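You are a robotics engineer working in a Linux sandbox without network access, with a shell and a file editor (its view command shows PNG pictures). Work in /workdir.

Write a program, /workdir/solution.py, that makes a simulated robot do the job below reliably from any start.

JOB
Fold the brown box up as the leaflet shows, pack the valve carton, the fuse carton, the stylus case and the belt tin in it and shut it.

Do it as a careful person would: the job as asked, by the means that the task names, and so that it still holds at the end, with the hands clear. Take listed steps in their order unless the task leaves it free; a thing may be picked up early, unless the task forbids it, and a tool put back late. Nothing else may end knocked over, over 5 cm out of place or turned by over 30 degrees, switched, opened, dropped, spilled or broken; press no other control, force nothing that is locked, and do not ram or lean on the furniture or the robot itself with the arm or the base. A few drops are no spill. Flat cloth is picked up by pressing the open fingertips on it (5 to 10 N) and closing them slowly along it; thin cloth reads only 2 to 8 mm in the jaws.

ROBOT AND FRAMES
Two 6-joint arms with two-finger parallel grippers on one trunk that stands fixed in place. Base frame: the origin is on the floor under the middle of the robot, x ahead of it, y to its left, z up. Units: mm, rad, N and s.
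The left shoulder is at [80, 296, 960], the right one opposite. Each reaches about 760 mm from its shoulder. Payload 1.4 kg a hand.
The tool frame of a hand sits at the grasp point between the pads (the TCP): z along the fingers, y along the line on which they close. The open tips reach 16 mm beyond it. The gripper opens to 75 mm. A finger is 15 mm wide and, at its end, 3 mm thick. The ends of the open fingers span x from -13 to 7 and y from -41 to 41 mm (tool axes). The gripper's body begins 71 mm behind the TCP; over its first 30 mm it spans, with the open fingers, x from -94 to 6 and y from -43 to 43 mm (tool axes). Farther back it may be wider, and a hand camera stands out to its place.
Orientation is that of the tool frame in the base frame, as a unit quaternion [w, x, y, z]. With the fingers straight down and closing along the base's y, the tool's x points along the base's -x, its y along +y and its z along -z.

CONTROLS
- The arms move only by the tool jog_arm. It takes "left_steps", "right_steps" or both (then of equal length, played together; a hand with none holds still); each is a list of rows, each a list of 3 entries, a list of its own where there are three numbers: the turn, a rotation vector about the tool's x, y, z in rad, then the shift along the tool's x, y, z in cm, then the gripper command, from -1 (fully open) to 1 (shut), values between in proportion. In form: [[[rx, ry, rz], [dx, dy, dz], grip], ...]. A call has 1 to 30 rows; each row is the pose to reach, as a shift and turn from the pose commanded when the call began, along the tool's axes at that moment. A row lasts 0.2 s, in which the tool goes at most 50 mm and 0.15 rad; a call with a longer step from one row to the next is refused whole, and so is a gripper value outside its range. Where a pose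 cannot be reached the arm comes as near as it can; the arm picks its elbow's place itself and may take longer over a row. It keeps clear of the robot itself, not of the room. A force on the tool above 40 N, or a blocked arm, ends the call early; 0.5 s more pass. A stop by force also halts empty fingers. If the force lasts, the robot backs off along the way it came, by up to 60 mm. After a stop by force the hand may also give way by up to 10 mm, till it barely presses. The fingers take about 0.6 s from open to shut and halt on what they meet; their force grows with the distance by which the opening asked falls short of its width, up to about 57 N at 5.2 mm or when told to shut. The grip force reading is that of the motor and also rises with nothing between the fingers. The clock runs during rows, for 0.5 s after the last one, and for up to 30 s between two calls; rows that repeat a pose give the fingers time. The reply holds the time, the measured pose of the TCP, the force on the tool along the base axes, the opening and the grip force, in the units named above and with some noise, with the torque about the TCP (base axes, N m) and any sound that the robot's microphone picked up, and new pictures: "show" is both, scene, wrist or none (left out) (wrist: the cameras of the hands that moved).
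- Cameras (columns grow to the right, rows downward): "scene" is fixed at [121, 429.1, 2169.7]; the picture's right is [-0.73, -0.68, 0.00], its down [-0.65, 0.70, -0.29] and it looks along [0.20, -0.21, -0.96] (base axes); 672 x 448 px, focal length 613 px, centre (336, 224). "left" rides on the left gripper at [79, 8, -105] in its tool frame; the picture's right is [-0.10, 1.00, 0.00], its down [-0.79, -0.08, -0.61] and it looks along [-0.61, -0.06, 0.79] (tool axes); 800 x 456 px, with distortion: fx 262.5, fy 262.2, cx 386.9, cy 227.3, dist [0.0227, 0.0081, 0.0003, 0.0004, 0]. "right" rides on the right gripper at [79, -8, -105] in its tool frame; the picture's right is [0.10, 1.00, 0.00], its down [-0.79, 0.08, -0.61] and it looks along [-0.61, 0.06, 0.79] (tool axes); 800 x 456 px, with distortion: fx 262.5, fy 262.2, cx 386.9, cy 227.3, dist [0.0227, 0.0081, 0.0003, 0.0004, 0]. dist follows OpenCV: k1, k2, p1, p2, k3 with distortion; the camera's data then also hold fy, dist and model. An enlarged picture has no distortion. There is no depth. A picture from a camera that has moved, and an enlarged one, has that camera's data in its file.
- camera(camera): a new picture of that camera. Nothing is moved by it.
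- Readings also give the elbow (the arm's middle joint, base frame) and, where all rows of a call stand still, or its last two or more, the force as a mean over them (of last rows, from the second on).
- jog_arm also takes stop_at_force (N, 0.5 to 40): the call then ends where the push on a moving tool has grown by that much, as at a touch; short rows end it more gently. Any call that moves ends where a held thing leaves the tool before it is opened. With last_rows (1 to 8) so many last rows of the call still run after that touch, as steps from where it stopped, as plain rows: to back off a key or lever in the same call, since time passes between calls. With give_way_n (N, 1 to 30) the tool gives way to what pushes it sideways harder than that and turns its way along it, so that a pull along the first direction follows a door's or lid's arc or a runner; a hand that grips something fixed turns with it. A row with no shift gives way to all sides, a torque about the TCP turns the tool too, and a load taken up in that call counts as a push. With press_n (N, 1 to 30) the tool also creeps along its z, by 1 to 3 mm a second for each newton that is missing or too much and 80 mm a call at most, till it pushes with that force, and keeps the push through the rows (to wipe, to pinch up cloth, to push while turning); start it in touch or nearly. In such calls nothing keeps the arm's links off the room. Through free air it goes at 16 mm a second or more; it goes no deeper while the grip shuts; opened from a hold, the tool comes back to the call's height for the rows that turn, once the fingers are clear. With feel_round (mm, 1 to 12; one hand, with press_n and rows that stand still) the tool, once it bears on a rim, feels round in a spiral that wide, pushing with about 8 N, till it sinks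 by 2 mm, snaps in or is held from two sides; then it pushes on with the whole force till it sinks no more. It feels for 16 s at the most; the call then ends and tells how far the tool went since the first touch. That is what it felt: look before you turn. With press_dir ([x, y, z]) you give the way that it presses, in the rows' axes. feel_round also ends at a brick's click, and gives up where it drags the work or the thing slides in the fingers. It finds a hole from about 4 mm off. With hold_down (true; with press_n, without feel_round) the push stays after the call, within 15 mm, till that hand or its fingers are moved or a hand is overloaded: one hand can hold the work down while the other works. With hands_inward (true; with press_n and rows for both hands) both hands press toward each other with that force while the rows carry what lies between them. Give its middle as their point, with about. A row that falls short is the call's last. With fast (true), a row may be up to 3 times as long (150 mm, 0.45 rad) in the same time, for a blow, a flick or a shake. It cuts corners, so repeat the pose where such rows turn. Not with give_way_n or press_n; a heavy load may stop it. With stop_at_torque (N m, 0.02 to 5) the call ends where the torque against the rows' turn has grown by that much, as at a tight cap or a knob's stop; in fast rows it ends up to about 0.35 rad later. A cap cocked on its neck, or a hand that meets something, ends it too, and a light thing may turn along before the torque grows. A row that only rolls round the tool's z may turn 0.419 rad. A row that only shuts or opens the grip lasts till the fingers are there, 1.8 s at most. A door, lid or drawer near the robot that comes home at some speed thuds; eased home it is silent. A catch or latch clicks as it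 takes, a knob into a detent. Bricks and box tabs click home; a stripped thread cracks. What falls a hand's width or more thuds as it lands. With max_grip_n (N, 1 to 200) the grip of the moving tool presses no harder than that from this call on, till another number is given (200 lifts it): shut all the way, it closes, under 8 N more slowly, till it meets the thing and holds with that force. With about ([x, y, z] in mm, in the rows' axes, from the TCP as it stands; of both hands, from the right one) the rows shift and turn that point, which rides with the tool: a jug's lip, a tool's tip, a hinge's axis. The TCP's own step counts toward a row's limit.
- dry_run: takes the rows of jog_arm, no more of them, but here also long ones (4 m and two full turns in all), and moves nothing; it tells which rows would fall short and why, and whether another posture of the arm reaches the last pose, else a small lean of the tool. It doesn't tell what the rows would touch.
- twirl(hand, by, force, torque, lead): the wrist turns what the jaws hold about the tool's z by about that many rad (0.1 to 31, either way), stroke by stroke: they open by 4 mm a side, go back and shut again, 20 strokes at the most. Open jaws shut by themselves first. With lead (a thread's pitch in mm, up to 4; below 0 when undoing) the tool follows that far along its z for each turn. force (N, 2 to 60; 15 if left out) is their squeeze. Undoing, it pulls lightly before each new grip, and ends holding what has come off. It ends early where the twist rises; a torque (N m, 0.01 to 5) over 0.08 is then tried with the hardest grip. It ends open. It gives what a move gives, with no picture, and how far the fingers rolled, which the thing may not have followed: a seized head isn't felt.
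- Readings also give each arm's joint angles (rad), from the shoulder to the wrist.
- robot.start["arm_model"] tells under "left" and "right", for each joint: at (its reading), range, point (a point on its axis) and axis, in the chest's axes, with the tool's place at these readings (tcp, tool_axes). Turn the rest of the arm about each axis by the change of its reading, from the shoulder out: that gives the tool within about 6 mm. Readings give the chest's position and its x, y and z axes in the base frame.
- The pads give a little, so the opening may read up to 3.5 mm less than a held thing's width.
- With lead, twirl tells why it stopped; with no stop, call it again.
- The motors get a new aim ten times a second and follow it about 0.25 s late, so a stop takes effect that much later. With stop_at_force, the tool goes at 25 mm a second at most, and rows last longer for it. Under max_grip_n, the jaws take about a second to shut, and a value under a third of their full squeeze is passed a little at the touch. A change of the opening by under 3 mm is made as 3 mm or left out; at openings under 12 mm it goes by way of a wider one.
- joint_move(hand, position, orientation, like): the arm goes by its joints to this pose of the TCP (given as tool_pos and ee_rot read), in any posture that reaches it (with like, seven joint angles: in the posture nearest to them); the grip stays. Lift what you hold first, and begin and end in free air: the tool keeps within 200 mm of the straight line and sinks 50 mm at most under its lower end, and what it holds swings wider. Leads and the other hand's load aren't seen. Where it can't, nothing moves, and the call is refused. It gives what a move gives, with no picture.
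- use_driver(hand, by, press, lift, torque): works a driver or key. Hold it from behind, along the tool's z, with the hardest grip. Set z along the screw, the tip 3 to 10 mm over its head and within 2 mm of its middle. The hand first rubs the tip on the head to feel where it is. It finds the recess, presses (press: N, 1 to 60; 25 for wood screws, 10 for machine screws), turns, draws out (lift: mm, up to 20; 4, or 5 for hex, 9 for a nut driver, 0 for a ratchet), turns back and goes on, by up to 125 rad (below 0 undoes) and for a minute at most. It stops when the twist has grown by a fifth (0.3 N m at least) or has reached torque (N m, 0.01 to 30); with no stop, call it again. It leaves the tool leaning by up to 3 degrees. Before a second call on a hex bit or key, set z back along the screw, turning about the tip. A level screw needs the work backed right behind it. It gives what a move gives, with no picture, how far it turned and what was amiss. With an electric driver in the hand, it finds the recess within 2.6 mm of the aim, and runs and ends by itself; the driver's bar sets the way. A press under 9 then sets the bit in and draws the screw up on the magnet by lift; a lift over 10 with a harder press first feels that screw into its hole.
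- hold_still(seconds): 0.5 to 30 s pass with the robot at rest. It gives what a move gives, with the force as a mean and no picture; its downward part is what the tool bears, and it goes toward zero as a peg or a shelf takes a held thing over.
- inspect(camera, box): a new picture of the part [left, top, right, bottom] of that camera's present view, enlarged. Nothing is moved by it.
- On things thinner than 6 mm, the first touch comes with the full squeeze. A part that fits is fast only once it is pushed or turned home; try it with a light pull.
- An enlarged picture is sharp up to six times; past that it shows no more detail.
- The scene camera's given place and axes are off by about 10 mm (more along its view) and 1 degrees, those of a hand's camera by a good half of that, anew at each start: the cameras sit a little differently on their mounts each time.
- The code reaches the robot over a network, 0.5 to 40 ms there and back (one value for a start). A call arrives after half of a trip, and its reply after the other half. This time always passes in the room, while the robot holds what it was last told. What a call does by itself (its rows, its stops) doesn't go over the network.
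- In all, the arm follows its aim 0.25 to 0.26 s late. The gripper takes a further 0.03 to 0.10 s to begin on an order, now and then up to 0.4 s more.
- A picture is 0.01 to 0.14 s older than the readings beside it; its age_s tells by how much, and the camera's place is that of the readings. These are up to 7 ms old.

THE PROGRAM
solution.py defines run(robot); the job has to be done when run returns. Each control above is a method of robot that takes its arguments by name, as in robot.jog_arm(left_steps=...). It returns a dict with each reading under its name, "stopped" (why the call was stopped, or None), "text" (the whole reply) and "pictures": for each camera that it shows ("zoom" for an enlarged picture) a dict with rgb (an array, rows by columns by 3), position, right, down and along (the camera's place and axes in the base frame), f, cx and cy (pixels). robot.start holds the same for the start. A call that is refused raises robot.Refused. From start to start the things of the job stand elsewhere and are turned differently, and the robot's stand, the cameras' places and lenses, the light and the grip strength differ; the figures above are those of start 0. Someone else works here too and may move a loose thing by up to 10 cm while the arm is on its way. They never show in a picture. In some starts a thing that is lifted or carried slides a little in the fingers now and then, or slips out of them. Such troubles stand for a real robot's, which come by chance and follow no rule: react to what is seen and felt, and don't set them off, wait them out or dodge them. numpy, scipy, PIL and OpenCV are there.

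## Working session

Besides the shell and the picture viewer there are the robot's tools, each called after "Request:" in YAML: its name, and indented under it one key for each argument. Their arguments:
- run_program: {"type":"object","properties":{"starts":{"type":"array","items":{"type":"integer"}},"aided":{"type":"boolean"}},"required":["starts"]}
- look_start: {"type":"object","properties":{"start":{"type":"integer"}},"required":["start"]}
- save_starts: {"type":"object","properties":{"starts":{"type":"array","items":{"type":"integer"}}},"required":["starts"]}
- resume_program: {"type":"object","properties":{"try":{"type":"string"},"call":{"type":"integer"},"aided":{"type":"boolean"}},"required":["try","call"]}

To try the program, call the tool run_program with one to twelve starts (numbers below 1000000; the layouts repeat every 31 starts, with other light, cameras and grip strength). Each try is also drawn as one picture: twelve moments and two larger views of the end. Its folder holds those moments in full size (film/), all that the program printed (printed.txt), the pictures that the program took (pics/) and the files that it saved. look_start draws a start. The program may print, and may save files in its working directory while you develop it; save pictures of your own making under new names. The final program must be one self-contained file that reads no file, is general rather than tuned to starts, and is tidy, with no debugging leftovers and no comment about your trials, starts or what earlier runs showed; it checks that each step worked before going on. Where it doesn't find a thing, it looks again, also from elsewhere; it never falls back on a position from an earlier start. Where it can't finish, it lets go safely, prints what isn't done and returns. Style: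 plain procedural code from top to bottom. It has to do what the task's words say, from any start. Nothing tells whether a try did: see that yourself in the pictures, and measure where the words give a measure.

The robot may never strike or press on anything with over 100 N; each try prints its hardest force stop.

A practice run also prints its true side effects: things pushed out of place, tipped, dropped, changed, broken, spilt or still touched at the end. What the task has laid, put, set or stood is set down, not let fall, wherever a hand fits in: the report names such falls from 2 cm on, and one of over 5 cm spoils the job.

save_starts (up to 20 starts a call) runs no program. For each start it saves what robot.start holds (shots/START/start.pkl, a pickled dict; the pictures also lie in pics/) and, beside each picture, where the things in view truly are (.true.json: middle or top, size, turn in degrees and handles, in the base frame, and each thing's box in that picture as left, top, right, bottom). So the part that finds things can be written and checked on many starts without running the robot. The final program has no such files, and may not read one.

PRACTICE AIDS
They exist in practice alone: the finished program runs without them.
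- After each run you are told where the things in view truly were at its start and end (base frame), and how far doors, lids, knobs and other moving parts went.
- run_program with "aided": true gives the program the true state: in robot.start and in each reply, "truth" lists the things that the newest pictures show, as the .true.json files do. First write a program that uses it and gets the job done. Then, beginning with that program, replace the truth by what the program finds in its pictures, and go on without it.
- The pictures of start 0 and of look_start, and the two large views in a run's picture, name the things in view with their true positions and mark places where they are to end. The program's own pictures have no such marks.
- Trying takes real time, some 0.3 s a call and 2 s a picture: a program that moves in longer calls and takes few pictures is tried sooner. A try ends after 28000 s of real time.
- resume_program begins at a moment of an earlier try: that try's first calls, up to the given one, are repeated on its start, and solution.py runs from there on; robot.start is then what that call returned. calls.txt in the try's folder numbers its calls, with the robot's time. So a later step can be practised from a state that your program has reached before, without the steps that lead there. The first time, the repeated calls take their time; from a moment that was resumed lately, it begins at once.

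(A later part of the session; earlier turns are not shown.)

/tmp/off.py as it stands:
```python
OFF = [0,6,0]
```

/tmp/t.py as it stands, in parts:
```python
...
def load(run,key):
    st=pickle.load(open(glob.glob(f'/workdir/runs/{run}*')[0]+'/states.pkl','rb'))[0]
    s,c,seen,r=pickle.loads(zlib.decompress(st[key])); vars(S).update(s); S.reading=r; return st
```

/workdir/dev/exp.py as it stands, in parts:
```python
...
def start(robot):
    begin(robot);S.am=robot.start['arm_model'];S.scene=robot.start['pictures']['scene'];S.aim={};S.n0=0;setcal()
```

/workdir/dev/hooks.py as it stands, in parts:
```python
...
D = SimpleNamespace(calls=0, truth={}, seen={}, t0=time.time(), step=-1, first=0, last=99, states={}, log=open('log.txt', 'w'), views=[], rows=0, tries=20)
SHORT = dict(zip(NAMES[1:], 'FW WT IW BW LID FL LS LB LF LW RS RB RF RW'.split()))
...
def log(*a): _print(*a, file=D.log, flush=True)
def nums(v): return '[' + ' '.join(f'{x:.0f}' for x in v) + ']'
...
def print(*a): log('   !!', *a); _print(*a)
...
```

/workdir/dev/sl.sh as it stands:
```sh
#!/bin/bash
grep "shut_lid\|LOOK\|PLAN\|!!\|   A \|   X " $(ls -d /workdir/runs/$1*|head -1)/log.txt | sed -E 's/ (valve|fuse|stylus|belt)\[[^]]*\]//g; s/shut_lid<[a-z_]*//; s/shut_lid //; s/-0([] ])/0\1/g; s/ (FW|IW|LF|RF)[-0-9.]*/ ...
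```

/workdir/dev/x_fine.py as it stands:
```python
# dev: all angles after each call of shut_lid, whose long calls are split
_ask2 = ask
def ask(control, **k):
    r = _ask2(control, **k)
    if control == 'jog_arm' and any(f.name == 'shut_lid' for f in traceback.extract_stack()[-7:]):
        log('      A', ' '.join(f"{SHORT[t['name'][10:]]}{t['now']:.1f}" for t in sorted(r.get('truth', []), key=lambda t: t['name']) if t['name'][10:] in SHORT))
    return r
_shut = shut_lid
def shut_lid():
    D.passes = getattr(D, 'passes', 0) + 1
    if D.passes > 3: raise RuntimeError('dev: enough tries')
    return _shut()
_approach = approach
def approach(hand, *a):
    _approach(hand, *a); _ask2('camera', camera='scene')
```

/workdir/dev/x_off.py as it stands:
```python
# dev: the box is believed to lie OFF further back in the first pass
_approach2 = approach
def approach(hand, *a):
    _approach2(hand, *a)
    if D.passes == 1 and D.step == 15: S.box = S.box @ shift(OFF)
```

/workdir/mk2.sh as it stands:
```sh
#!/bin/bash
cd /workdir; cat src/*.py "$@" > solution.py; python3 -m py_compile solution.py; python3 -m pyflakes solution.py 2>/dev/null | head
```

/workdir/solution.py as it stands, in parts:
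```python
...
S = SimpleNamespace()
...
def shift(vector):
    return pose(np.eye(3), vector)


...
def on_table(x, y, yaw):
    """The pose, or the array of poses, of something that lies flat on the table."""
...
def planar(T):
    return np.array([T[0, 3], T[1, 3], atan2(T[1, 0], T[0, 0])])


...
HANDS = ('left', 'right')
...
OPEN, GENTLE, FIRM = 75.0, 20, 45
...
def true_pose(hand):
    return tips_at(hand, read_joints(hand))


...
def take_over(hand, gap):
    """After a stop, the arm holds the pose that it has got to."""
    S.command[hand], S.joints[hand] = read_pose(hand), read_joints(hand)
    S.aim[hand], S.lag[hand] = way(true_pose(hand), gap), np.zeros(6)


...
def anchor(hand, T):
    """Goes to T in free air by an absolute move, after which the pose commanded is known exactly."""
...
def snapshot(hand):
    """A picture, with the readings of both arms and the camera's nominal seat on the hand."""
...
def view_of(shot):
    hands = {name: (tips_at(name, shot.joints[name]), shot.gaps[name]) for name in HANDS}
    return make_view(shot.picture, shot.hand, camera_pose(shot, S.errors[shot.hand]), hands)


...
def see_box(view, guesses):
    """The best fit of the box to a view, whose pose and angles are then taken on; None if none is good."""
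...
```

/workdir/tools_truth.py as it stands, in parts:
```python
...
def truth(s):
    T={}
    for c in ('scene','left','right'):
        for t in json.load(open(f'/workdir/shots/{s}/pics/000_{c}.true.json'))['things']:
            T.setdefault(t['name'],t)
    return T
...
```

View /tmp/m.png

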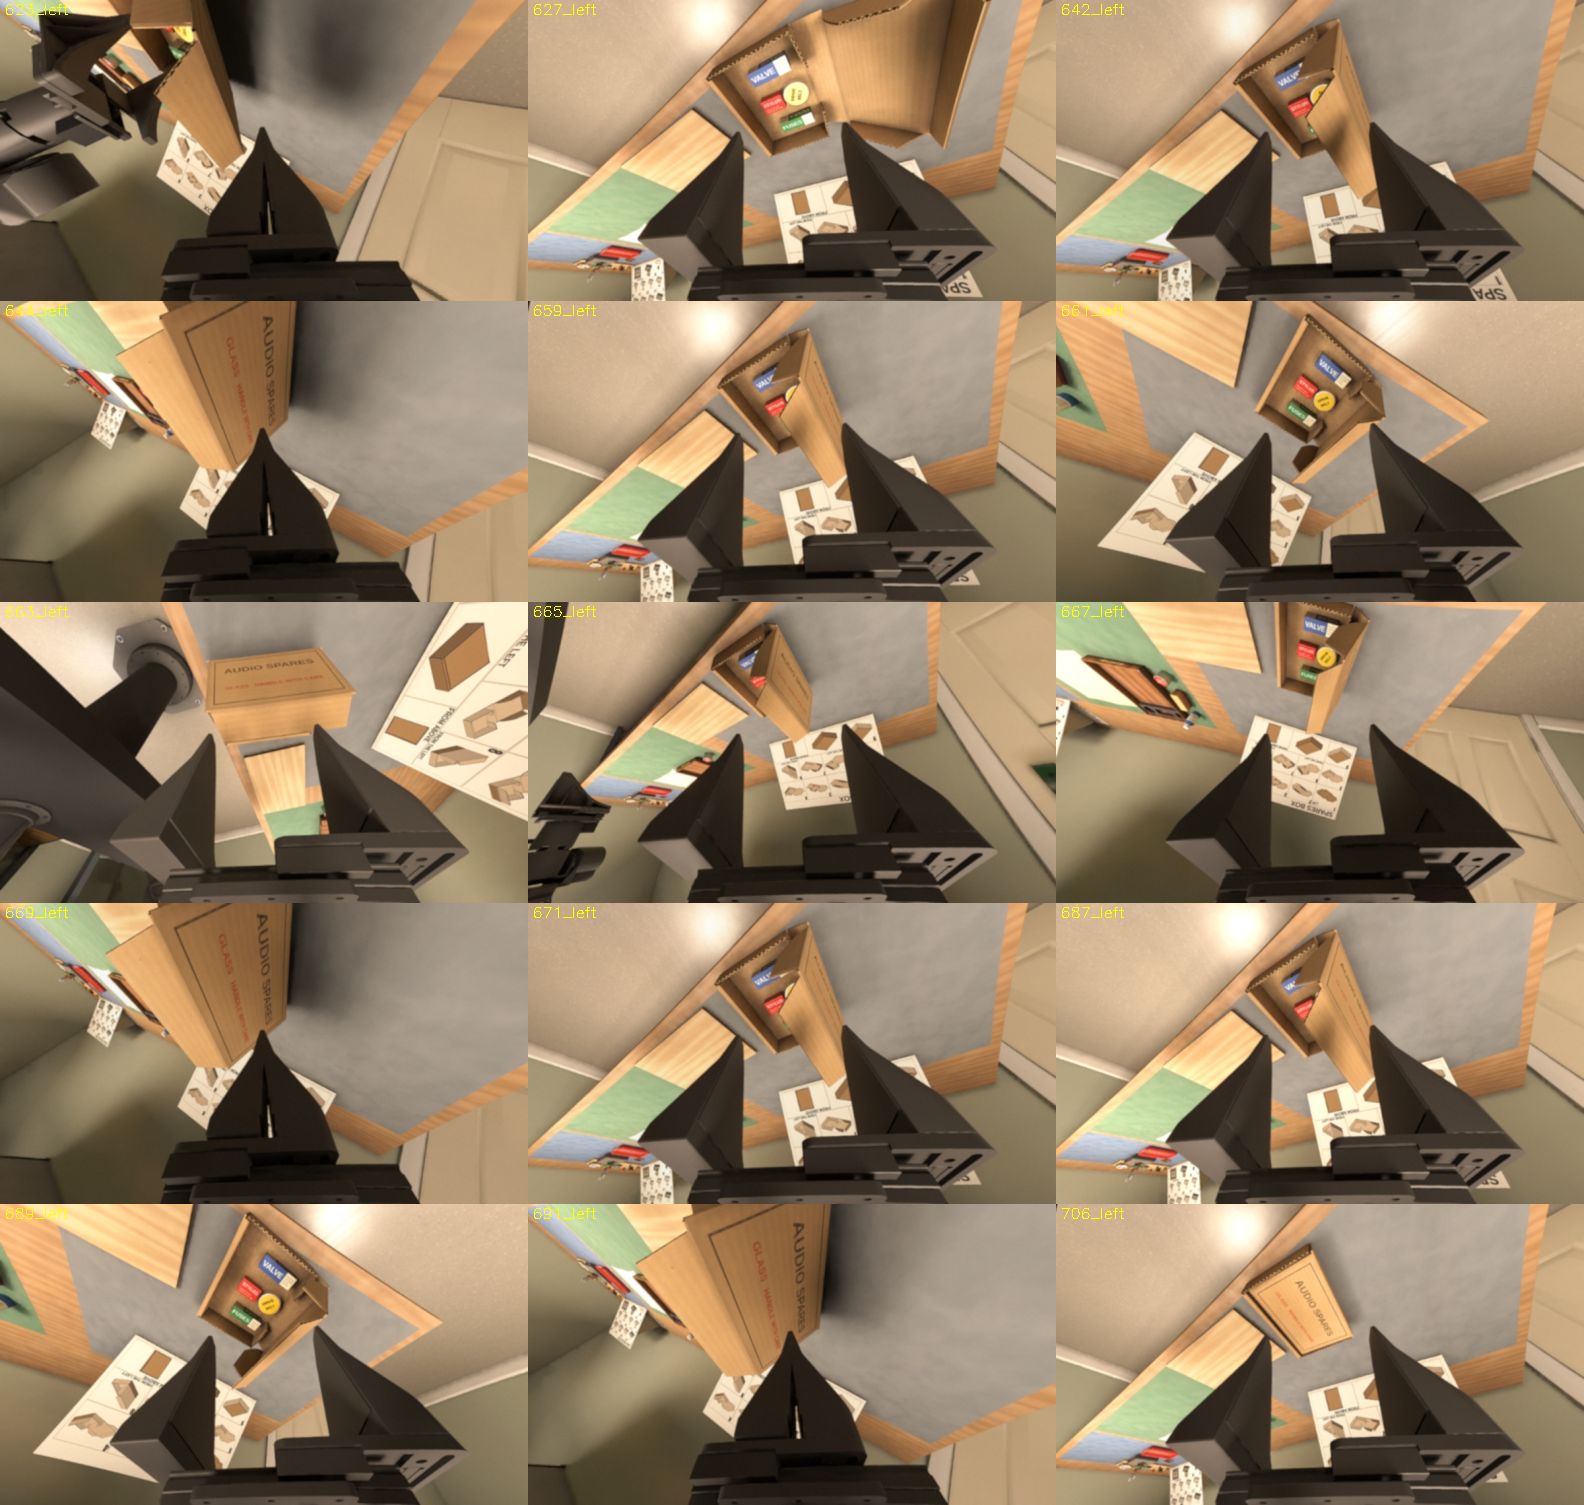

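View /tmp/z.png

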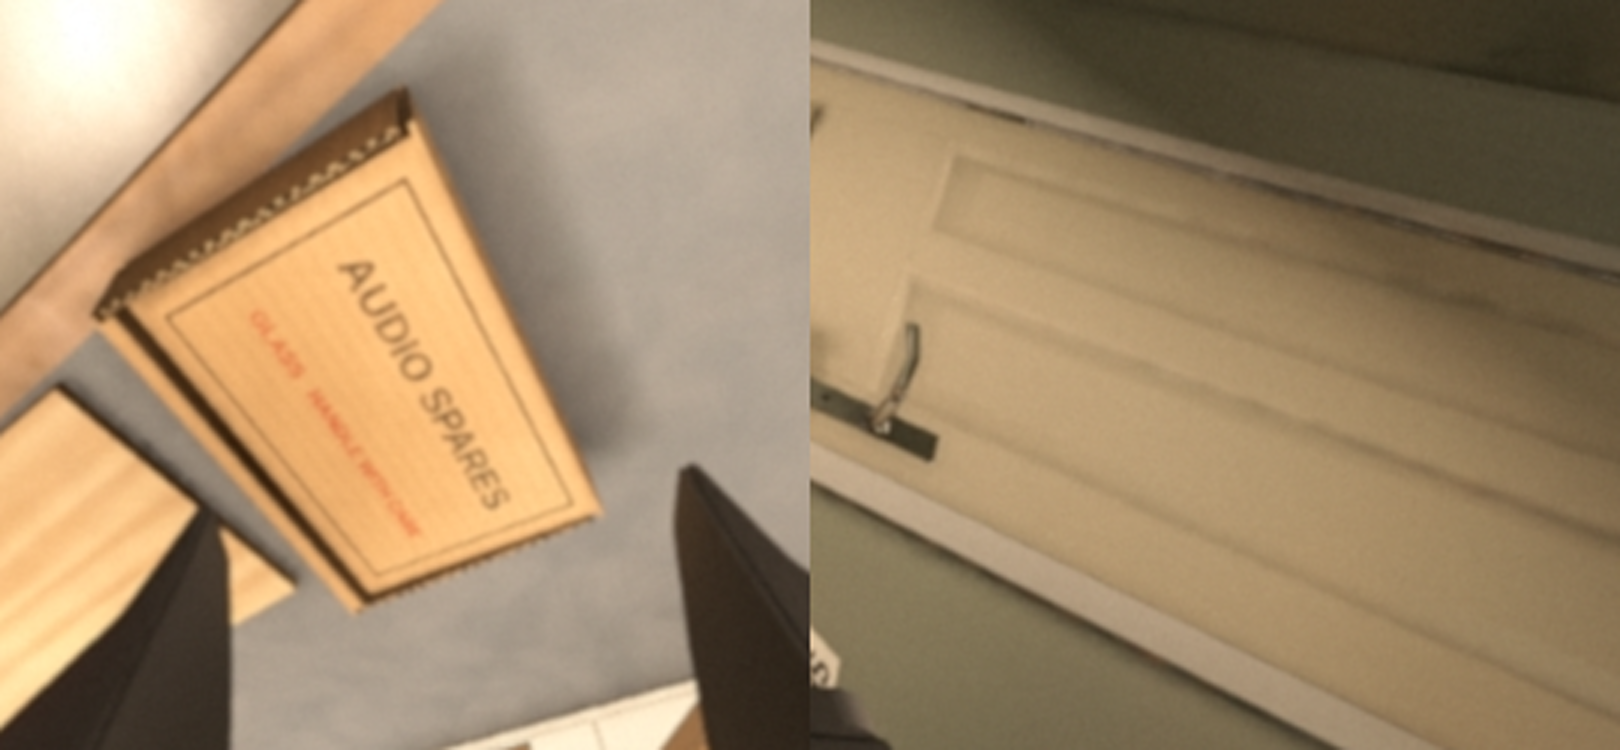

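```bash
cd /workdir && cat dev/hooks.py; grep -n "S\.errors\|S\.lag\b" src/*.py | cut -c1-170; sed -n 555,582p runs/126_start935015/calls.txt | tr '\n' ';'; grep -n "def anchor" -A14 src/*.py; grep -n "^def look\b\|^def look(" -A32 src/e_plan.py; grep -n "^def approach" -A22 src/e_plan.py
```

```text
# ======== development only
import pickle, time, traceback, sys, zlib, base64
np.set_printoptions(precision=0, suppress=True, linewidth=200)
D = SimpleNamespace(calls=0, truth={}, seen={}, t0=time.time(), step=-1, first=0, last=99, states={}, log=open('log.txt', 'w'), views=[], rows=0, tries=20)
SHORT = dict(zip(NAMES[1:], 'FW WT IW BW LID FL LS LB LF LW RS RB RF RW'.split()))
_ask, _run, _attempt, _look, _arrange, _calibrate, _table_picture, _match_box = ask, run, attempt, look, arrange, calibrate, table_picture, match_box
D.spots, D.pics = [], {}
def keep(view):
    if D.calls not in D.pics: D.pics[D.calls] = (cv2.imencode('.jpg', view.rgb.astype('u1')[..., ::-1], [1, 96])[1], view.hand, view.focal, view.centre, view.dist)
def log(*a): _print(*a, file=D.log, flush=True)
def nums(v): return '[' + ' '.join(f'{x:.0f}' for x in v) + ']'
def ask(control, **k):
    D.calls += 1
    r = _ask(control, **k); s = ''
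    for t in r.get('truth', []):
        D.truth[t['name']] = t; n = t['name'][10:]
        if n in SHORT and abs(t['now'] - D.seen.get(n, 0)) > 1.5: D.seen[n] = t['now']; s += f" {SHORT[n]}{t['now']:.0f}"
        if n not in SHORT and 'centre' in t and t['name'] != 'brown box inside':
            c = np.r_[t['centre'], t.get('yaw', 0), t.get('tilt', 0)]
            if abs(c - D.seen.get(t['name'], c if t['name'] != 'brown box' else 0)).max() > 1.5: s += f" {t['name'].split()[0]}{nums(c)}"; D.seen[t['name']] = c
            D.seen.setdefault(t['name'], c)
    names = [f for f in (sys._getframe(i).f_code.co_name for i in range(1, 8) if i < len(traceback.extract_stack())) if f not in ('ask', 'send', 'play', 'move', 'attempt', 'run', '<module>', '<listcomp>')]
    R = getattr(S, 'box', WORLD)[:3, :3].T
    for h in HANDS:
        if h + '_steps' in k: s = f" {h[0].upper()} d{nums(R @ (true_pose(h) - S.aim[h].pose)[:3, 3])} F{nums(R @ r[h + '_contact_force'])} g{opening(h)}/{squeeze(h):.0f}" + s
    if r.get('heard'): s += f" HEARD {r['heard']}"
    if r.get('stopped'): s += f" STOP {r['stopped'][:80]}"
    log(f"#{D.calls} {'<'.join(names[:2])}{s}")
    return r
def match_box(view, angles, doubtful, *a):
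    fit = _match_box(view, angles, doubtful, *a)
    log(f'   fit match {fit.match:.2f} support {fit.support} doubt {fit.place_doubt:.1f}', {SHORT[n]: (round(fit.angles[n]), round(float(fit.doubt[n]), 1)) for n in doubtful})
    keep(view); D.views.append((D.calls, view.pose, S.box, dict(angles), doubtful, {h: (true_pose(h), opening(h)) for h in HANDS}, dict(D.truth)))
    return fit
def look(*a, **k):
    _look(*a, **k); b = D.truth.get('brown box'); s = ''
    if b:
        s = 'err ' + nums(planar(S.box) - planar(on_table(*b['centre'][:2], b['yaw']) @ shift([0, 1.9, 0])))
        s += ''.join(f" {SHORT[n]}{S.angles[n]:.0f}/{D.seen[n]:.0f}" for n in D.seen if n in SHORT and abs(S.angles[n] - D.seen[n]) > 3)
    log('   LOOK', nums(planar(S.box)), s); D.states[f'c{D.calls}'] = state()
_after = look_after_setback
def look_after_setback(*a):
    _after(*a); D.left -= 1
    if D.left <= 0: raise RuntimeError('dev: enough tries')
_print = print
def print(*a): log('   !!', *a); _print(*a)
def arrange(w, *a, **k):
    c = _arrange(w, *a, **k); log('   PLAN', nums(planar(S.box)), f'margin {margins(planar(S.box)[None], c)[0]:.0f} worth {c.worth}', getattr(getattr(c, 'flap', 0), 'camera_side', '')); return c
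def state(): return zlib.compress(pickle.dumps(({k: v for k, v in vars(S).items() if k != 'robot' and k != 'reading'}, D.calls, D.seen, {k: v for k, v in S.reading.items() if k not in ('pictures', 'truth')})))
def attempt(what, *a):
    D.step += 1
    if not D.first <= D.step <= D.last: return True
    D.states[D.step] = state(); log(f'== {D.step} {what}'); c = D.calls
    D.left = D.tries; D.name = a[0].__name__
    ok = _attempt(what, *a); D.states[D.step + 1] = state(); D.summary.append(f'{D.step}:{D.calls - c}' + ('' if ok else ' FAILED')); return ok
_spot_thing, _choose_grip = spot_thing, choose_grip
def spot_thing(view, name, *a):
    D.spots.append((D.calls, name, a, view.pose, S.box, S.grey, {h: (true_pose(h), opening(h)) for h in HANDS}, dict(D.truth))); keep(view)
    F = sightings(view, THINGS[name], *a, THINGS[name].hue); ok = _spot_thing(view, name, *a); t = D.truth.get(name); s = ''
    if ok and t: p = planar(S.places[name]); s = 'err ' + nums([*(p[:2] - t['centre'][:2]), S.places[name][2, 3] + THINGS[name].height / 2 - t['centre'][2], (p[2] - t.get('yaw', 0) + 90) % 180 - 90])
    log('   SPOT', name, [round(float(f[0]), 2) for f in F], nums(planar(S.places[name])) if ok else 'none', s); return ok
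def choose_grip(name, liked):
    g = _choose_grip(name, liked); log(f'   GRIP span {g.span} slant {g.slant} z {nums(100 * g.pose[:3, 2])} margin {g.margin:.0f}'); return g
def calibrate(shots, tips):
    D.cost = _calibrate(shots, tips); return D.cost
def table_picture(shots):
    c = _table_picture(shots); log('   CAL', len(shots), f'cost {D.cost:.0f}', *[S.errors[h].round(1).tolist() for h in HANDS]); np.save('map.npy', c.astype('f2')); return c
def run(robot):
    D.summary = []
    try: _run(robot)
    except Exception: print(traceback.format_exc()[-900:] if 'dev: enough' not in traceback.format_exc()[-30:] else 'enough tries')
    pickle.dump((D.states, D.views, D.spots, D.pics), open('states.pkl', 'wb'))
    print(' '.join(D.summary), f'real {time.time()-D.t0:.0f}s cpu {time.process_time():.0f}s')
NEW_STATE = {'failed_grips': []}
src/a_kin.py:161:    errors = S.errors[hand] if errors is None else errors
src/a_kin.py:167:    T, points, axes = linkage(hand, q + np.radians(S.errors[hand][:6]))
src/a_kin.py:194:    q, stretch = solve_arm(hand, shift(-S.errors[hand][6:9]) @ T)
src/a_kin.py:195:    q = q - np.radians(S.errors[hand][:6])
src/b_move.py:53:    S.aim[hand], S.lag[hand] = way(true_pose(hand), gap), np.zeros(6)
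src/b_move.py:61:    S.lag[hand] = np.clip(S.lag[hand] + (q - S.joints[hand]) * FRICTION_LAG / FRICTION_LAG[0], -FRICTION_LAG, FRICTION_LAG)
src/b_move.py:65:    return as_read(hand, np.clip(q + S.lag[hand] + bend, LOWEST + 0.003, HIGHEST - 0.003))
src/b_move.py:176:    S.lag[hand] = np.zeros(6)
src/d_survey.py:29:    return make_view(shot.picture, shot.hand, camera_pose(shot, S.errors[shot.hand]), hands)
src/d_survey.py:67:    start = [S.errors[hand] for hand in HANDS] + [planar(S.box)] * 2
src/d_survey.py:78:        S.errors[hand] = values
src/z_run.py:5:    S.errors = {hand: np.zeros(15) for hand in HANDS}
src/z_run.py:7:    S.command, S.joints, S.aim, S.lag = {}, {}, {}, {}
555 1399.9 s camera;556 1402.7 s jog_arm;557 1405.6 s jog_arm;558 1412.4 s jog_arm;559 1414.9 s jog_arm;560 1414.9 s camera;561 1416.3 s jog_arm;562 1419.1 s jog_arm;563 1420.2 s jog_arm;564 1422.0 s jog_arm;565 1423.7 s jog_arm;566 1423.8 s camera;567 1427.4 s jog_arm;568 1427.4 s camera;569 1433.5 s jog_arm;570 1436.9 s jog_arm;571 1437.0 s camera;572 1441.0 s jog_arm;573 1442.3 s jog_arm;574 1446.5 s jog_arm;575 1449.5 s jog_arm;576 1453.1 s jog_arm;577 1457.9 s jog_arm;578 1462.0 s jog_arm;579 1465.4 s jog_arm;580 1467.6 s jog_arm;581 1469.8 s jog_arm;582 1472.0 s jog_arm;src/b_move.py:168:def anchor(hand, T):
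src/b_move.py-169-    """Goes to T in free air by an absolute move, after which the pose commanded is known exactly."""
src/b_move.py-170-    q = joints_for(hand, T)[0]
src/b_move.py-171-    target = as_read(hand, q)
src/b_move.py-172-    tcp = target @ inverse(TCP_TO_TIPS)
src/b_move.py-173-    ask('joint_move', hand=hand, position=tcp[:3, 3].tolist(), like=np.insert(q, 2, 0).tolist(),
src/b_move.py-174-        orientation=np.roll(Rotation.from_matrix(tcp[:3, :3]).as_quat(), 1).tolist())
src/b_move.py-175-    S.command[hand], S.joints[hand], S.aim[hand] = target, q, way(T, S.aim[hand].gap)
src/b_move.py-176-    S.lag[hand] = np.zeros(6)
src/b_move.py-177-    S.adrift.discard(hand)
src/b_move.py-178-
src/b_move.py-179-
src/b_move.py-180-def park(hand):
src/b_move.py-181-    if np.linalg.norm(S.aim[hand].pose[:3, 3] - rest_pose(hand)[:3, 3]) > 20:
src/b_move.py-182-        travel(hand, rest_pose(hand), OPEN, max(130, clear_height()), WORLD)
62:def look(focus=(0, 20), doubtful=None, guesses=None, postures=()):
63-    """Finds the box's pose and its panels' angles anew with the left hand's camera: where it was, or else anywhere.
64-
65-    doubtful gives a range for each angle that may have changed much. guesses, where the box may be in one of several
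66-    states, gives for each its angles and its doubtful ones. The postures named are tried before the usual ones.
67-    """
68-    guesses, last = guesses or [({}, doubtful or {})], S.box
69-    park('right')
70-    if look_from(postures, focus, guesses) or look_from([(0, 0), (65, 20), (-65, 20), (0, 90), (40, 100)], focus, guesses):
71-        return
72-    for y, twist in ((y, twist) for twist in (0, 45, -45) for y in (220, 400, 40)):
73-        S.box = on_table(410, y, planar(last)[2] + twist)
74-        if look_from([(twist, 100)], focus, guesses):
75-            look_from([(0, 0)], focus, guesses)
76-            return
77-    S.box = last
78-    raise Setback('the box was not made out')
79-
80-
81-def approach(hand, goal, gap, height=None):
82-    """Travels to a pose over the box; if the picture from there leaves its place in doubt, the box is looked at anew."""
83-    def has_moved(box):
84-        return steps_needed(expected, box @ goal, 12, 0.08) > 1
85-
86-    expected = S.box @ goal
87-    travel(hand, goal, gap, height)
88-    fit = match_box(view_of(snapshot(hand)), S.angles, {}, 12, 4, 4)
89-    if fit.match < 0.5 or has_moved(fit.box):
90-        look()
91-        if has_moved(S.box):
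92-            raise Setback('the box has been moved')
93-        if hand == 'right':
94-            park('left')
81:def approach(hand, goal, gap, height=None):
82-    """Travels to a pose over the box; if the picture from there leaves its place in doubt, the box is looked at anew."""
83-    def has_moved(box):
84-        return steps_needed(expected, box @ goal, 12, 0.08) > 1
85-
86-    expected = S.box @ goal
87-    travel(hand, goal, gap, height)
88-    fit = match_box(view_of(snapshot(hand)), S.angles, {}, 12, 4, 4)
89-    if fit.match < 0.5 or has_moved(fit.box):
90-        look()
91-        if has_moved(S.box):
92-            raise Setback('the box has been moved')
93-        if hand == 'right':
94-            park('left')
95-        travel(hand, goal, gap, height)
96-
97-
98-def room_round(T, gap, held=None):
99-    """How far a hand at T, in the box frame, keeps from the edges of all panels but a held one and what that carries."""
100-    frames = panel_frames(S.angles)[EDGES.panel]
101-    points = moved(inverse(T), np.einsum('nij,nj->ni', frames[:, :3, :3], EDGES.point) + frames[:, :3, 3])
102-    points = points[~CARRIES[NAMES.index(held)][EDGES.panel]] if held else points
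103-    one, other, *body = hand_parts(gap)
```

```bash
cd /workdir && echo "D.last = 0" > /tmp/only0.py && ./mk2.sh dev/hooks.py /tmp/only0.py
```

```text
(no output)
```

Request:
run_program:
  starts: [935015]
  aided: true

```text
start 935015: the program ran to its end; ended at 140 s after 37 calls; force stops 0; side effects: none; picture: runs/127_start935015/film.png
truly, at the start (base frame, mm): brown box middle [513.0, 82.0, 741.0], turned 11.0 degrees; valve carton middle [443.0, -376.0, 762.0], turned 5.0 degrees; brown box inside top [513.0, 83.0, 743.0], turned 11.0 degrees; fuse carton middle [470.0, -306.0, 762.0], turned -11.0 degrees; stylus case middle [437.0, -235.0, 760.0], turned 11.0 degrees; belt tin middle [469.0, -161.0, 759.0], turned -2.0 degrees; order board middle [456.0, -261.0, 745.0], turned -2.0 degrees; brown box left side middle [394.0, 59.0, 741.0], turned to 0.0 degrees (shut 90.0, open 0.0); brown box left front ear middle [413.0, -35.0, 741.0], turned to -0.0 degrees (shut 90.0, open 0.0); brown box left back ear middle [377.0, 150.0, 741.0], turned to 0.0 degrees (shut 90.0, open 0.0); brown box inner wall middle [541.0, -63.0, 741.0], turned to -0.0 degrees (shut 90.0, open 0.0); brown box wall top middle [536.0, -37.0, 741.0], turned to -0.0 degrees (shut 90.0, open 0.0); brown box left lid wing middle [370.0, 242.0, 741.0], turned to 0.0 degrees (shut 90.0, open 0.0); brown box front wall middle [531.0, -10.0, 741.0], turned to -0.0 degrees (shut 90.0, open 0.0); brown box back wall middle [495.0, 173.0, 741.0], turned to -0.0 degrees (shut 90.0, open 0.0); brown box lid middle [478.0, 260.0, 741.0], turned to -0.0 degrees (shut 90.0, open 0.0)
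truly, at the end (base frame, mm): brown box middle [513.0, 82.0, 741.0], turned 11.0 degrees; valve carton middle [443.0, -376.0, 762.0], turned 5.0 degrees; brown box inside top [513.0, 83.0, 743.0], turned 11.0 degrees; fuse carton middle [470.0, -306.0, 762.0], turned -11.0 degrees; stylus case middle [437.0, -235.0, 760.0], turned 11.0 degrees; belt tin middle [469.0, -161.0, 759.0], turned -2.0 degrees; brown box left lid wing middle [370.0, 242.0, 741.0], turned to 0.0 degrees (shut 90.0, open 0.0); brown box lid flap middle [463.0, 342.0, 741.0], turned to 0.0 degrees (shut 90.0, open 0.0); order board middle [456.0, -261.0, 745.0], turned -2.0 degrees; brown box lid middle [478.0, 260.0, 741.0], turned to -0.0 degrees (shut 90.0, open 0.0); brown box left back ear middle [377.0, 150.0, 741.0], turned to 0.0 degrees (shut 90.0, open 0.0); brown box back wall middle [495.0, 173.0, 741.0], turned to -0.0 degrees (shut 90.0, open 0.0); brown box right lid wing middle [586.0, 283.0, 741.0], turned to 0.0 degrees (shut 90.0, open 0.0); putty tin middle [620.0, -475.0, 757.0], turned -100.0 degrees
truly, parts that move: brown box left side turns from 90 (shut) to 0 (open) degrees: 0 at the start, 0 to 0 on the way, 0 at the end; brown box left front ear turns from 90 (shut) to 0 (open) degrees: -0 at the start, -0 to -0 on the way, -0 at the end; brown box left back ear turns from 90 (shut) to 0 (open) degrees: 0 at the start, 0 to 0 on the way, 0 at the end; brown box inner wall turns from 90 (shut) to 0 (open) degrees: -0 at the start, -0 to -0 on the way, -0 at the end; brown box wall top turns from 90 (shut) to 0 (open) degrees: -0 at the start, -0 to -0 on the way, -0 at the end; brown box left lid wing turns from 90 (shut) to 0 (open) degrees: 0 at the start,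 0 to 0 on the way, 0 at the end; brown box front wall turns from 90 (shut) to 0 (open) degrees: -0 at the start, -0 to -0 on the way, -0 at the end; brown box back wall turns from 90 (shut) to 0 (open) degrees: -0 at the start, -0 to -0 on the way, -0 at the end
0:37 real 155s cpu 65s
```

```bash
cd /workdir && cat runs/127_start935015/log.txt | grep "CAL\|LOOK"; cat > dev/mkfail2.py <<'EOF'
"""solution.py for resuming the unaided run 126 (935015) before the lid, with calibration from run 127; 178610 as in mkfail"""
import sys,pickle,zlib,base64,glob,os
sys.path.insert(0,'/workdir')
import subprocess
os.system('/workdir/mk2.sh')
src=open('/workdir/solution.py').read()
import __main__; exec(src,__main__.__dict__)
b15=pickle.load(open('/workdir/runs/121_start178610/states.pkl','rb'))[0][15]
st15,c,seen,rd=pickle.loads(zlib.decompress(b15))
st1=pickle.loads(zlib.decompress(pickle.load(open('/workdir/runs/127_start935015/states.pkl','rb'))[0][1]))[0]
if len(sys.argv)<2: print(list(st15),list(st1))
st=dict(st15); st.update({k:v for k,v in st1.items() if k not in('angles','turned','places','packed','farthest')})
items=[(1437.0,571,base64.b64encode(zlib.compress(pickle.dumps((st,c,{},rd)))))]
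t=[float(l.split()[1]) for l in open('/workdir/runs/120_start178610/calls.txt') if l.split()[0]=='499'][0]
items.append((t,499,base64.b64encode(b15)))
open('/workdir/dev/resume.py','w').write(f'''
def begin(robot):
    t, call, blob = min({items!r}, key=lambda i: abs(i[0] - robot.start['time']))
    st, _, D.seen, _ = pickle.loads(zlib.decompress(base64.b64decode(blob)))
    vars(S).update(st); S.robot, S.reading, D.calls, D.first, D.last, D.tries = robot, robot.start, call, 15, 16, 4
    for hand in HANDS: take_over(hand, OPEN); anchor(hand, true_pose(hand))
    shot = snapshot('left')
    if call == 571:
        b = D.truth['brown box']; S.box = on_table(*b['centre'][:2], b['yaw']) @ shift([0, 1.9, 0])
        S.angles.update({{n: D.seen[n] for n in SHORT if n in D.seen}})
    see_box(view_of(shot), [({{}}, {{}})])
    log('   LOOK', nums(planar(S.box)), D.truth['brown box'])
''')
os.system('/workdir/mk2.sh dev/hooks.py '+' '.join(sys.argv[1:])+' dev/resume.py')
EOF
python3 dev/mkfail2.py; python3 dev/mkfail2.py dev/x_fine.py; python3 -c "
import json;d=json.load(open('runs/126_start935015/pics/627_left.json'));print(d)"
```

```text
   CAL 15 cost 62 [0.1, 0.3, -0.6, 1.9, 2.2, 0.5, 1.5, -6.0, 0.8, -4.2, -0.0, 15.1, -0.1, -0.4, -0.1] [0.2, -0.4, -0.0, -1.2, -0.6, -2.1, -6.0, -4.0, -5.0, -2.3, -4.4, 12.2, 0.5, -0.4, 0.1]
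['heard', 'adrift', 'carrying', 'errors', 'first_joints', 'command', 'joints', 'aim', 'lag', 'angles', 'turned', 'farthest', 'places', 'packed', 'failed_grips', 'unlucky', 'box', 'grey', 'near_edge', 'left_edge', 'from_leaflet', 'from_board'] ['heard', 'adrift', 'carrying', 'errors', 'first_joints', 'command', 'joints', 'aim', 'lag', 'angles', 'turned', 'farthest', 'places', 'packed', 'failed_grips', 'unlucky', 'box', 'grey', 'near_edge', 'left_edge', 'from_leaflet', 'from_board']
{'position': [319.9, 163.0, 1053.3], 'right': [0.5933, 0.8049, -0.012], 'down': [0.5438, -0.3898, 0.7431], 'along': [0.5935, -0.4475, -0.669], 'f': 262.5, 'cx': 386.9, 'cy': 227.3, 'fy': 262.2, 'dist': [0.0227, 0.0081, 0.0003, 0.0004, 0], 'model': 'radial', 'age_s': 0.05}
```

Request:
resume_program:
  try: "126_start935015"
  call: 571
  aided: true

```text
start 935015: the program ran to its end; ended at 1510 s after 29 calls; force stops 1, the hardest at 40 N; side effects: none; picture: runs/128_start935015/film.png
truly, at the start (base frame, mm): brown box middle [513.0, 82.0, 741.0], turned 11.0 degrees; valve carton middle [443.0, -376.0, 762.0], turned 5.0 degrees; brown box inside top [513.0, 83.0, 743.0], turned 11.0 degrees; fuse carton middle [470.0, -306.0, 762.0], turned -11.0 degrees; stylus case middle [437.0, -235.0, 760.0], turned 11.0 degrees; belt tin middle [469.0, -161.0, 759.0], turned -2.0 degrees; order board middle [456.0, -261.0, 745.0], turned -2.0 degrees; brown box left side middle [394.0, 59.0, 741.0], turned to 0.0 degrees (shut 90.0, open 0.0); brown box left front ear middle [413.0, -35.0, 741.0], turned to -0.0 degrees (shut 90.0, open 0.0); brown box left back ear middle [377.0, 150.0, 741.0], turned to 0.0 degrees (shut 90.0, open 0.0); brown box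 inner wall middle [541.0, -63.0, 741.0], turned to -0.0 degrees (shut 90.0, open 0.0); brown box wall top middle [536.0, -37.0, 741.0], turned to -0.0 degrees (shut 90.0, open 0.0); brown box left lid wing middle [370.0, 242.0, 741.0], turned to 0.0 degrees (shut 90.0, open 0.0); brown box front wall middle [531.0, -10.0, 741.0], turned to -0.0 degrees (shut 90.0, open 0.0); brown box back wall middle [495.0, 173.0, 741.0], turned to -0.0 degrees (shut 90.0, open 0.0); brown box lid middle [478.0, 260.0, 741.0], turned to -0.0 degrees (shut 90.0, open 0.0)
truly, at the end (base frame, mm): brown box middle [456.0, 33.0, 741.0], turned -11.0 degrees; brown box inside top [457.0, 35.0, 743.0], turned -11.0 degrees; order board middle [456.0, -261.0, 745.0], turned -1.0 degrees; brown box left back ear middle [401.0, 111.0, 766.0], turned to 89.4 degrees (shut 90.0, open 0.0); brown box left lid wing middle [368.0, 56.0, 769.0], turned to 93.3 degrees (shut 90.0, open 0.0); putty tin middle [620.0, -475.0, 757.0], turned -100.0 degrees; brown box left side middle [362.0, 52.0, 766.0], turned to 89.7 degrees (shut 90.0, open 0.0); brown box back wall middle [470.0, 102.0, 766.0], turned to 87.5 degrees (shut 90.0, open 0.0)
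truly, parts that move: brown box left side turns from 90 (shut) to 0 (open) degrees: 0 at the start, 0 to 136 on the way, 89.7 at the end; brown box left front ear turns from 90 (shut) to 0 (open) degrees: -0 at the start, -1.8 to 138.9 on the way, 89.6 at the end; brown box left back ear turns from 90 (shut) to 0 (open) degrees: 0 at the start, -1.9 to 139.9 on the way, 89.4 at the end; brown box inner wall turns from 90 (shut) to 0 (open) degrees: -0 at the start, -0 to 104.8 on the way, 94.2 at the end; brown box wall top turns from 90 (shut) to 0 (open) degrees: -0 at the start, -0.1 to 97.1 on the way, 85.8 at the end; brown box left lid wing turns from 90 (shut) to 0 (open) degrees: 0 at the start, 0 to 169.6 on the way, 93.3 at the end; brown box front wall turns from 90 (shut) to 0 (open) degrees: -0 at the start, -5.5 to 91.3 on the way, 89.5 at the end; brown box back wall turns from 90 (shut) to 0 (open) degrees: -0 at the start, -1.3 to 90.5 on the way, 87.5 at the end
15:17 16:8 real 1980s cpu 10s
```

```bash
cd /workdir; head -8 runs/128*/log.txt | cut -c1-400; dev/sl.sh 128
```

```text
#572 anchor<begin brown[460 45 741 -11 0] LW94 FL53 LID15 LB83 LS89 WT84 BW31 LF90 RW97 IW95
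#573 anchor<begin
#574 snapshot<begin
   fit match 0.87 support 158 doubt 0.2 {}
   LOOK [462 42 -10] {'name': 'brown box', 'centre': [460.0, 45.0, 741.0], 'size': [193.0, 138.0, 3.0], 'yaw': -11.0, 'tilt': 0, 'foot_top_z': [740.0, 743.0]}
== 15 shut the lid
   PLAN [462 42 -10] margin 26 worth 0 
#575 travel<approach L d[-0 0 -2] F[-0 -1 1] g0.0/41 RB83 RS89

 LOOK [462 42 -10] {'name': 'brown box', 'centre': [460.0, 45.0, 741.0], 'size': [193.0, 138.0, 3.0], 'yaw': -11.0, 'tilt': 0, 'foot_top_z': [740.0, 743.0]}
 PLAN [462 42 -10] margin 26 worth 0 
#577 approach<shut_lid
#578 L d[-2 0 -2] F[1 1 2] g0.0/41 | BW31.1 LB83.3 LW93.9 LS89.0 LID14.6 FL53.2 RB83.2 RW97.0 RS89.0 WT84.0
#579 travel<R d[-1 0 -2] F[-1 0 -1] g0.0/41 | LW93.9 LS89.0 LID14.6 FL53.2 RW97.0 WT84.0
#580 R d[-3 1 -4] F[-2 -4 16] g0.0/41 | LW93.9 LS89.0 LID14.6 FL53.2 RS89.0 WT84.3
#581 L d[-4 -4 -1] F[-1 1 1] g0.0/41 | BW89.9 LW93.9 LID33.0 FL53.1 RW97.0 WT84.3
#582 L d[-5 3 -8] F[0 0 3] g58.8/1 | BW90.5 LB90.0 LID66.2 FL52.9 RB90.0 WT84.5
#583 R d[0 0 0] F[-6 -3 1] g0.0/41 | BW90.5 LB90.0 LW93.9 LID66.3 FL52.2 RB90.0 WT84.5
#584 R d[0 7 4] F[2 -4 1] g0.0/41 L d[-7 -2 -8] F[1 3 1] g58.8/0 | BW87.2 LB89.4 LID74.6 FL90.6 RB89.4 WT84.5
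#585 R d[-2 1 1] F[1 -4 0] g0.0/40 L d[-7 0 -10] F[-1 3 5] g58.7/0 | BW86.8 LB89.3 LID85.6 FL108.5 RB89.3 WT84.5
#586 R d[-1 3 -3] F[-4 -3 -1] g0.0/41 L d[-8 4 -5] F[2 3 18] g56.1/2 | BW86.8 LB89.3 LW93.5 LID87.2 FL110.1 WT84.5
#587 R d[0 0 -1] F[2 1 -1] g0.0/40 L d[-8 -8 -4] F[1 2 11] g53.3/0 brown[456 33 741 -11 0] | BW87.8 LB89.9 LW93.3 LS89.6 LID94.7 FL84.7 RB89.9 WT84.7
#588 L d[0 -1 0] F[0 -1 -3] g53.2/0 | BW87.5 LB89.6 LID94.9 FL84.5 RB89.5 WT84.7
 LOOK [457 29 -11] err [1 -6 0] LW90/94 FL88/85 RW90/97
 PLAN [457 29 -11] margin 26 worth 0 
 !! 15:17 16:8 real 1980s cpu 10s
```

```bash
cd /workdir && tail -qn1 runs/120_start178610/calls.txt runs/120_start137797/calls.txt; sed 's/D.passes > 3/D.passes > 1/' dev/x_fine.py > dev/x_fine1.py; echo "OFF = [0,2,-3]" > /tmp/off.py && python3 dev/mkfail2.py dev/x_fine1.py dev/x_off.py /tmp/off.py
```

```text
702 1862.7 s jog_arm
647 1910.0 s jog_arm
```

Request:
resume_program:
  try: "126_start935015"
  call: 571
  aided: true

```text
start 935015: the program ran to its end; ended at 1485 s after 20 calls; force stops 0; side effects: none; picture: runs/129_start935015/film.png
truly, at the start (base frame, mm): brown box middle [513.0, 82.0, 741.0], turned 11.0 degrees; valve carton middle [443.0, -376.0, 762.0], turned 5.0 degrees; brown box inside top [513.0, 83.0, 743.0], turned 11.0 degrees; fuse carton middle [470.0, -306.0, 762.0], turned -11.0 degrees; stylus case middle [437.0, -235.0, 760.0], turned 11.0 degrees; belt tin middle [469.0, -161.0, 759.0], turned -2.0 degrees; order board middle [456.0, -261.0, 745.0], turned -2.0 degrees; brown box left side middle [394.0, 59.0, 741.0], turned to 0.0 degrees (shut 90.0, open 0.0); brown box left front ear middle [413.0, -35.0, 741.0], turned to -0.0 degrees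 (shut 90.0, open 0.0); brown box left back ear middle [377.0, 150.0, 741.0], turned to 0.0 degrees (shut 90.0, open 0.0); brown box inner wall middle [541.0, -63.0, 741.0], turned to -0.0 degrees (shut 90.0, open 0.0); brown box wall top middle [536.0, -37.0, 741.0], turned to -0.0 degrees (shut 90.0, open 0.0); brown box left lid wing middle [370.0, 242.0, 741.0], turned to 0.0 degrees (shut 90.0, open 0.0); brown box front wall middle [531.0, -10.0, 741.0], turned to -0.0 degrees (shut 90.0, open 0.0); brown box back wall middle [495.0, 173.0, 741.0], turned to -0.0 degrees (shut 90.0, open 0.0); brown box lid middle [478.0, 260.0, 741.0], turned to -0.0 degrees (shut 90.0, open 0.0)
truly, at the end (base frame, mm): brown box middle [461.0, 40.0, 741.0], turned -9.0 degrees; valve carton middle [407.0, 63.0, 755.0], turned 81.0 degrees; brown box inside top [462.0, 41.0, 743.0], turned -9.0 degrees; fuse carton middle [518.0, 47.0, 755.0], turned 80.0 degrees; stylus case middle [460.0, 31.0, 753.0], turned 80.0 degrees; belt tin middle [467.0, 77.0, 752.0], turned 142.0 degrees; brown box lid flap middle [472.0, 103.0, 916.0], turned to 47.5 degrees (shut 90.0, open 0.0); brown box left lid wing middle [384.0, 125.0, 842.0], turned to 93.9 degrees (shut 90.0, open 0.0); brown box lid middle [476.0, 128.0, 842.0], turned to 47.9 degrees (shut 90.0, open 0.0); brown box left back ear middle [403.0, 118.0, 766.0], turned to 86.2 degrees (shut 90.0, open 0.0); brown box right lid wing middle [562.0, 96.0, 842.0], turned to 97.0 degrees (shut 90.0, open 0.0); brown box left side middle [366.0, 55.0, 766.0], turned to 89.0 degrees (shut 90.0, open 0.0); brown box back wall middle [475.0, 123.0, 760.0], turned to 50.7 degrees (shut 90.0, open 0.0); brown box wall top middle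 [451.0, -25.0, 790.0], turned to 85.5 degrees (shut 90.0, open 0.0); brown box inner wall middle [451.0, -22.0, 766.0], turned to 93.6 degrees (shut 90.0, open 0.0); brown box right back ear middle [541.0, 95.0, 766.0], turned to 86.2 degrees (shut 90.0, open 0.0)
truly, parts that move: brown box left side turns from 90 (shut) to 0 (open) degrees: 0 at the start, 0 to 89 on the way, 89 at the end; brown box left front ear turns from 90 (shut) to 0 (open) degrees: -0 at the start, -0 to -0 on the way, -0 at the end; brown box left back ear turns from 90 (shut) to 0 (open) degrees: 0 at the start, 0 to 90.4 on the way, 86.2 at the end; brown box inner wall turns from 90 (shut) to 0 (open) degrees: -0 at the start, -0 to 95.1 on the way, 93.6 at the end; brown box wall top turns from 90 (shut) to 0 (open) degrees: -0 at the start, -0 to 85.5 on the way, 85.5 at the end; brown box left lid wing turns from 90 (shut) to 0 (open) degrees: 0 at the start, 0 to 93.9 on the way, 93.9 at the end; brown box front wall turns from 90 (shut) to 0 (open) degrees: -0 at the start, -0 to 90.6 on the way, 89.4 at the end; brown box back wall turns from 90 (shut) to 0 (open) degrees: -0 at the start, -0 to 90.6 on the way, 50.7 at the end
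enough tries
 real 81s cpu 7s
```

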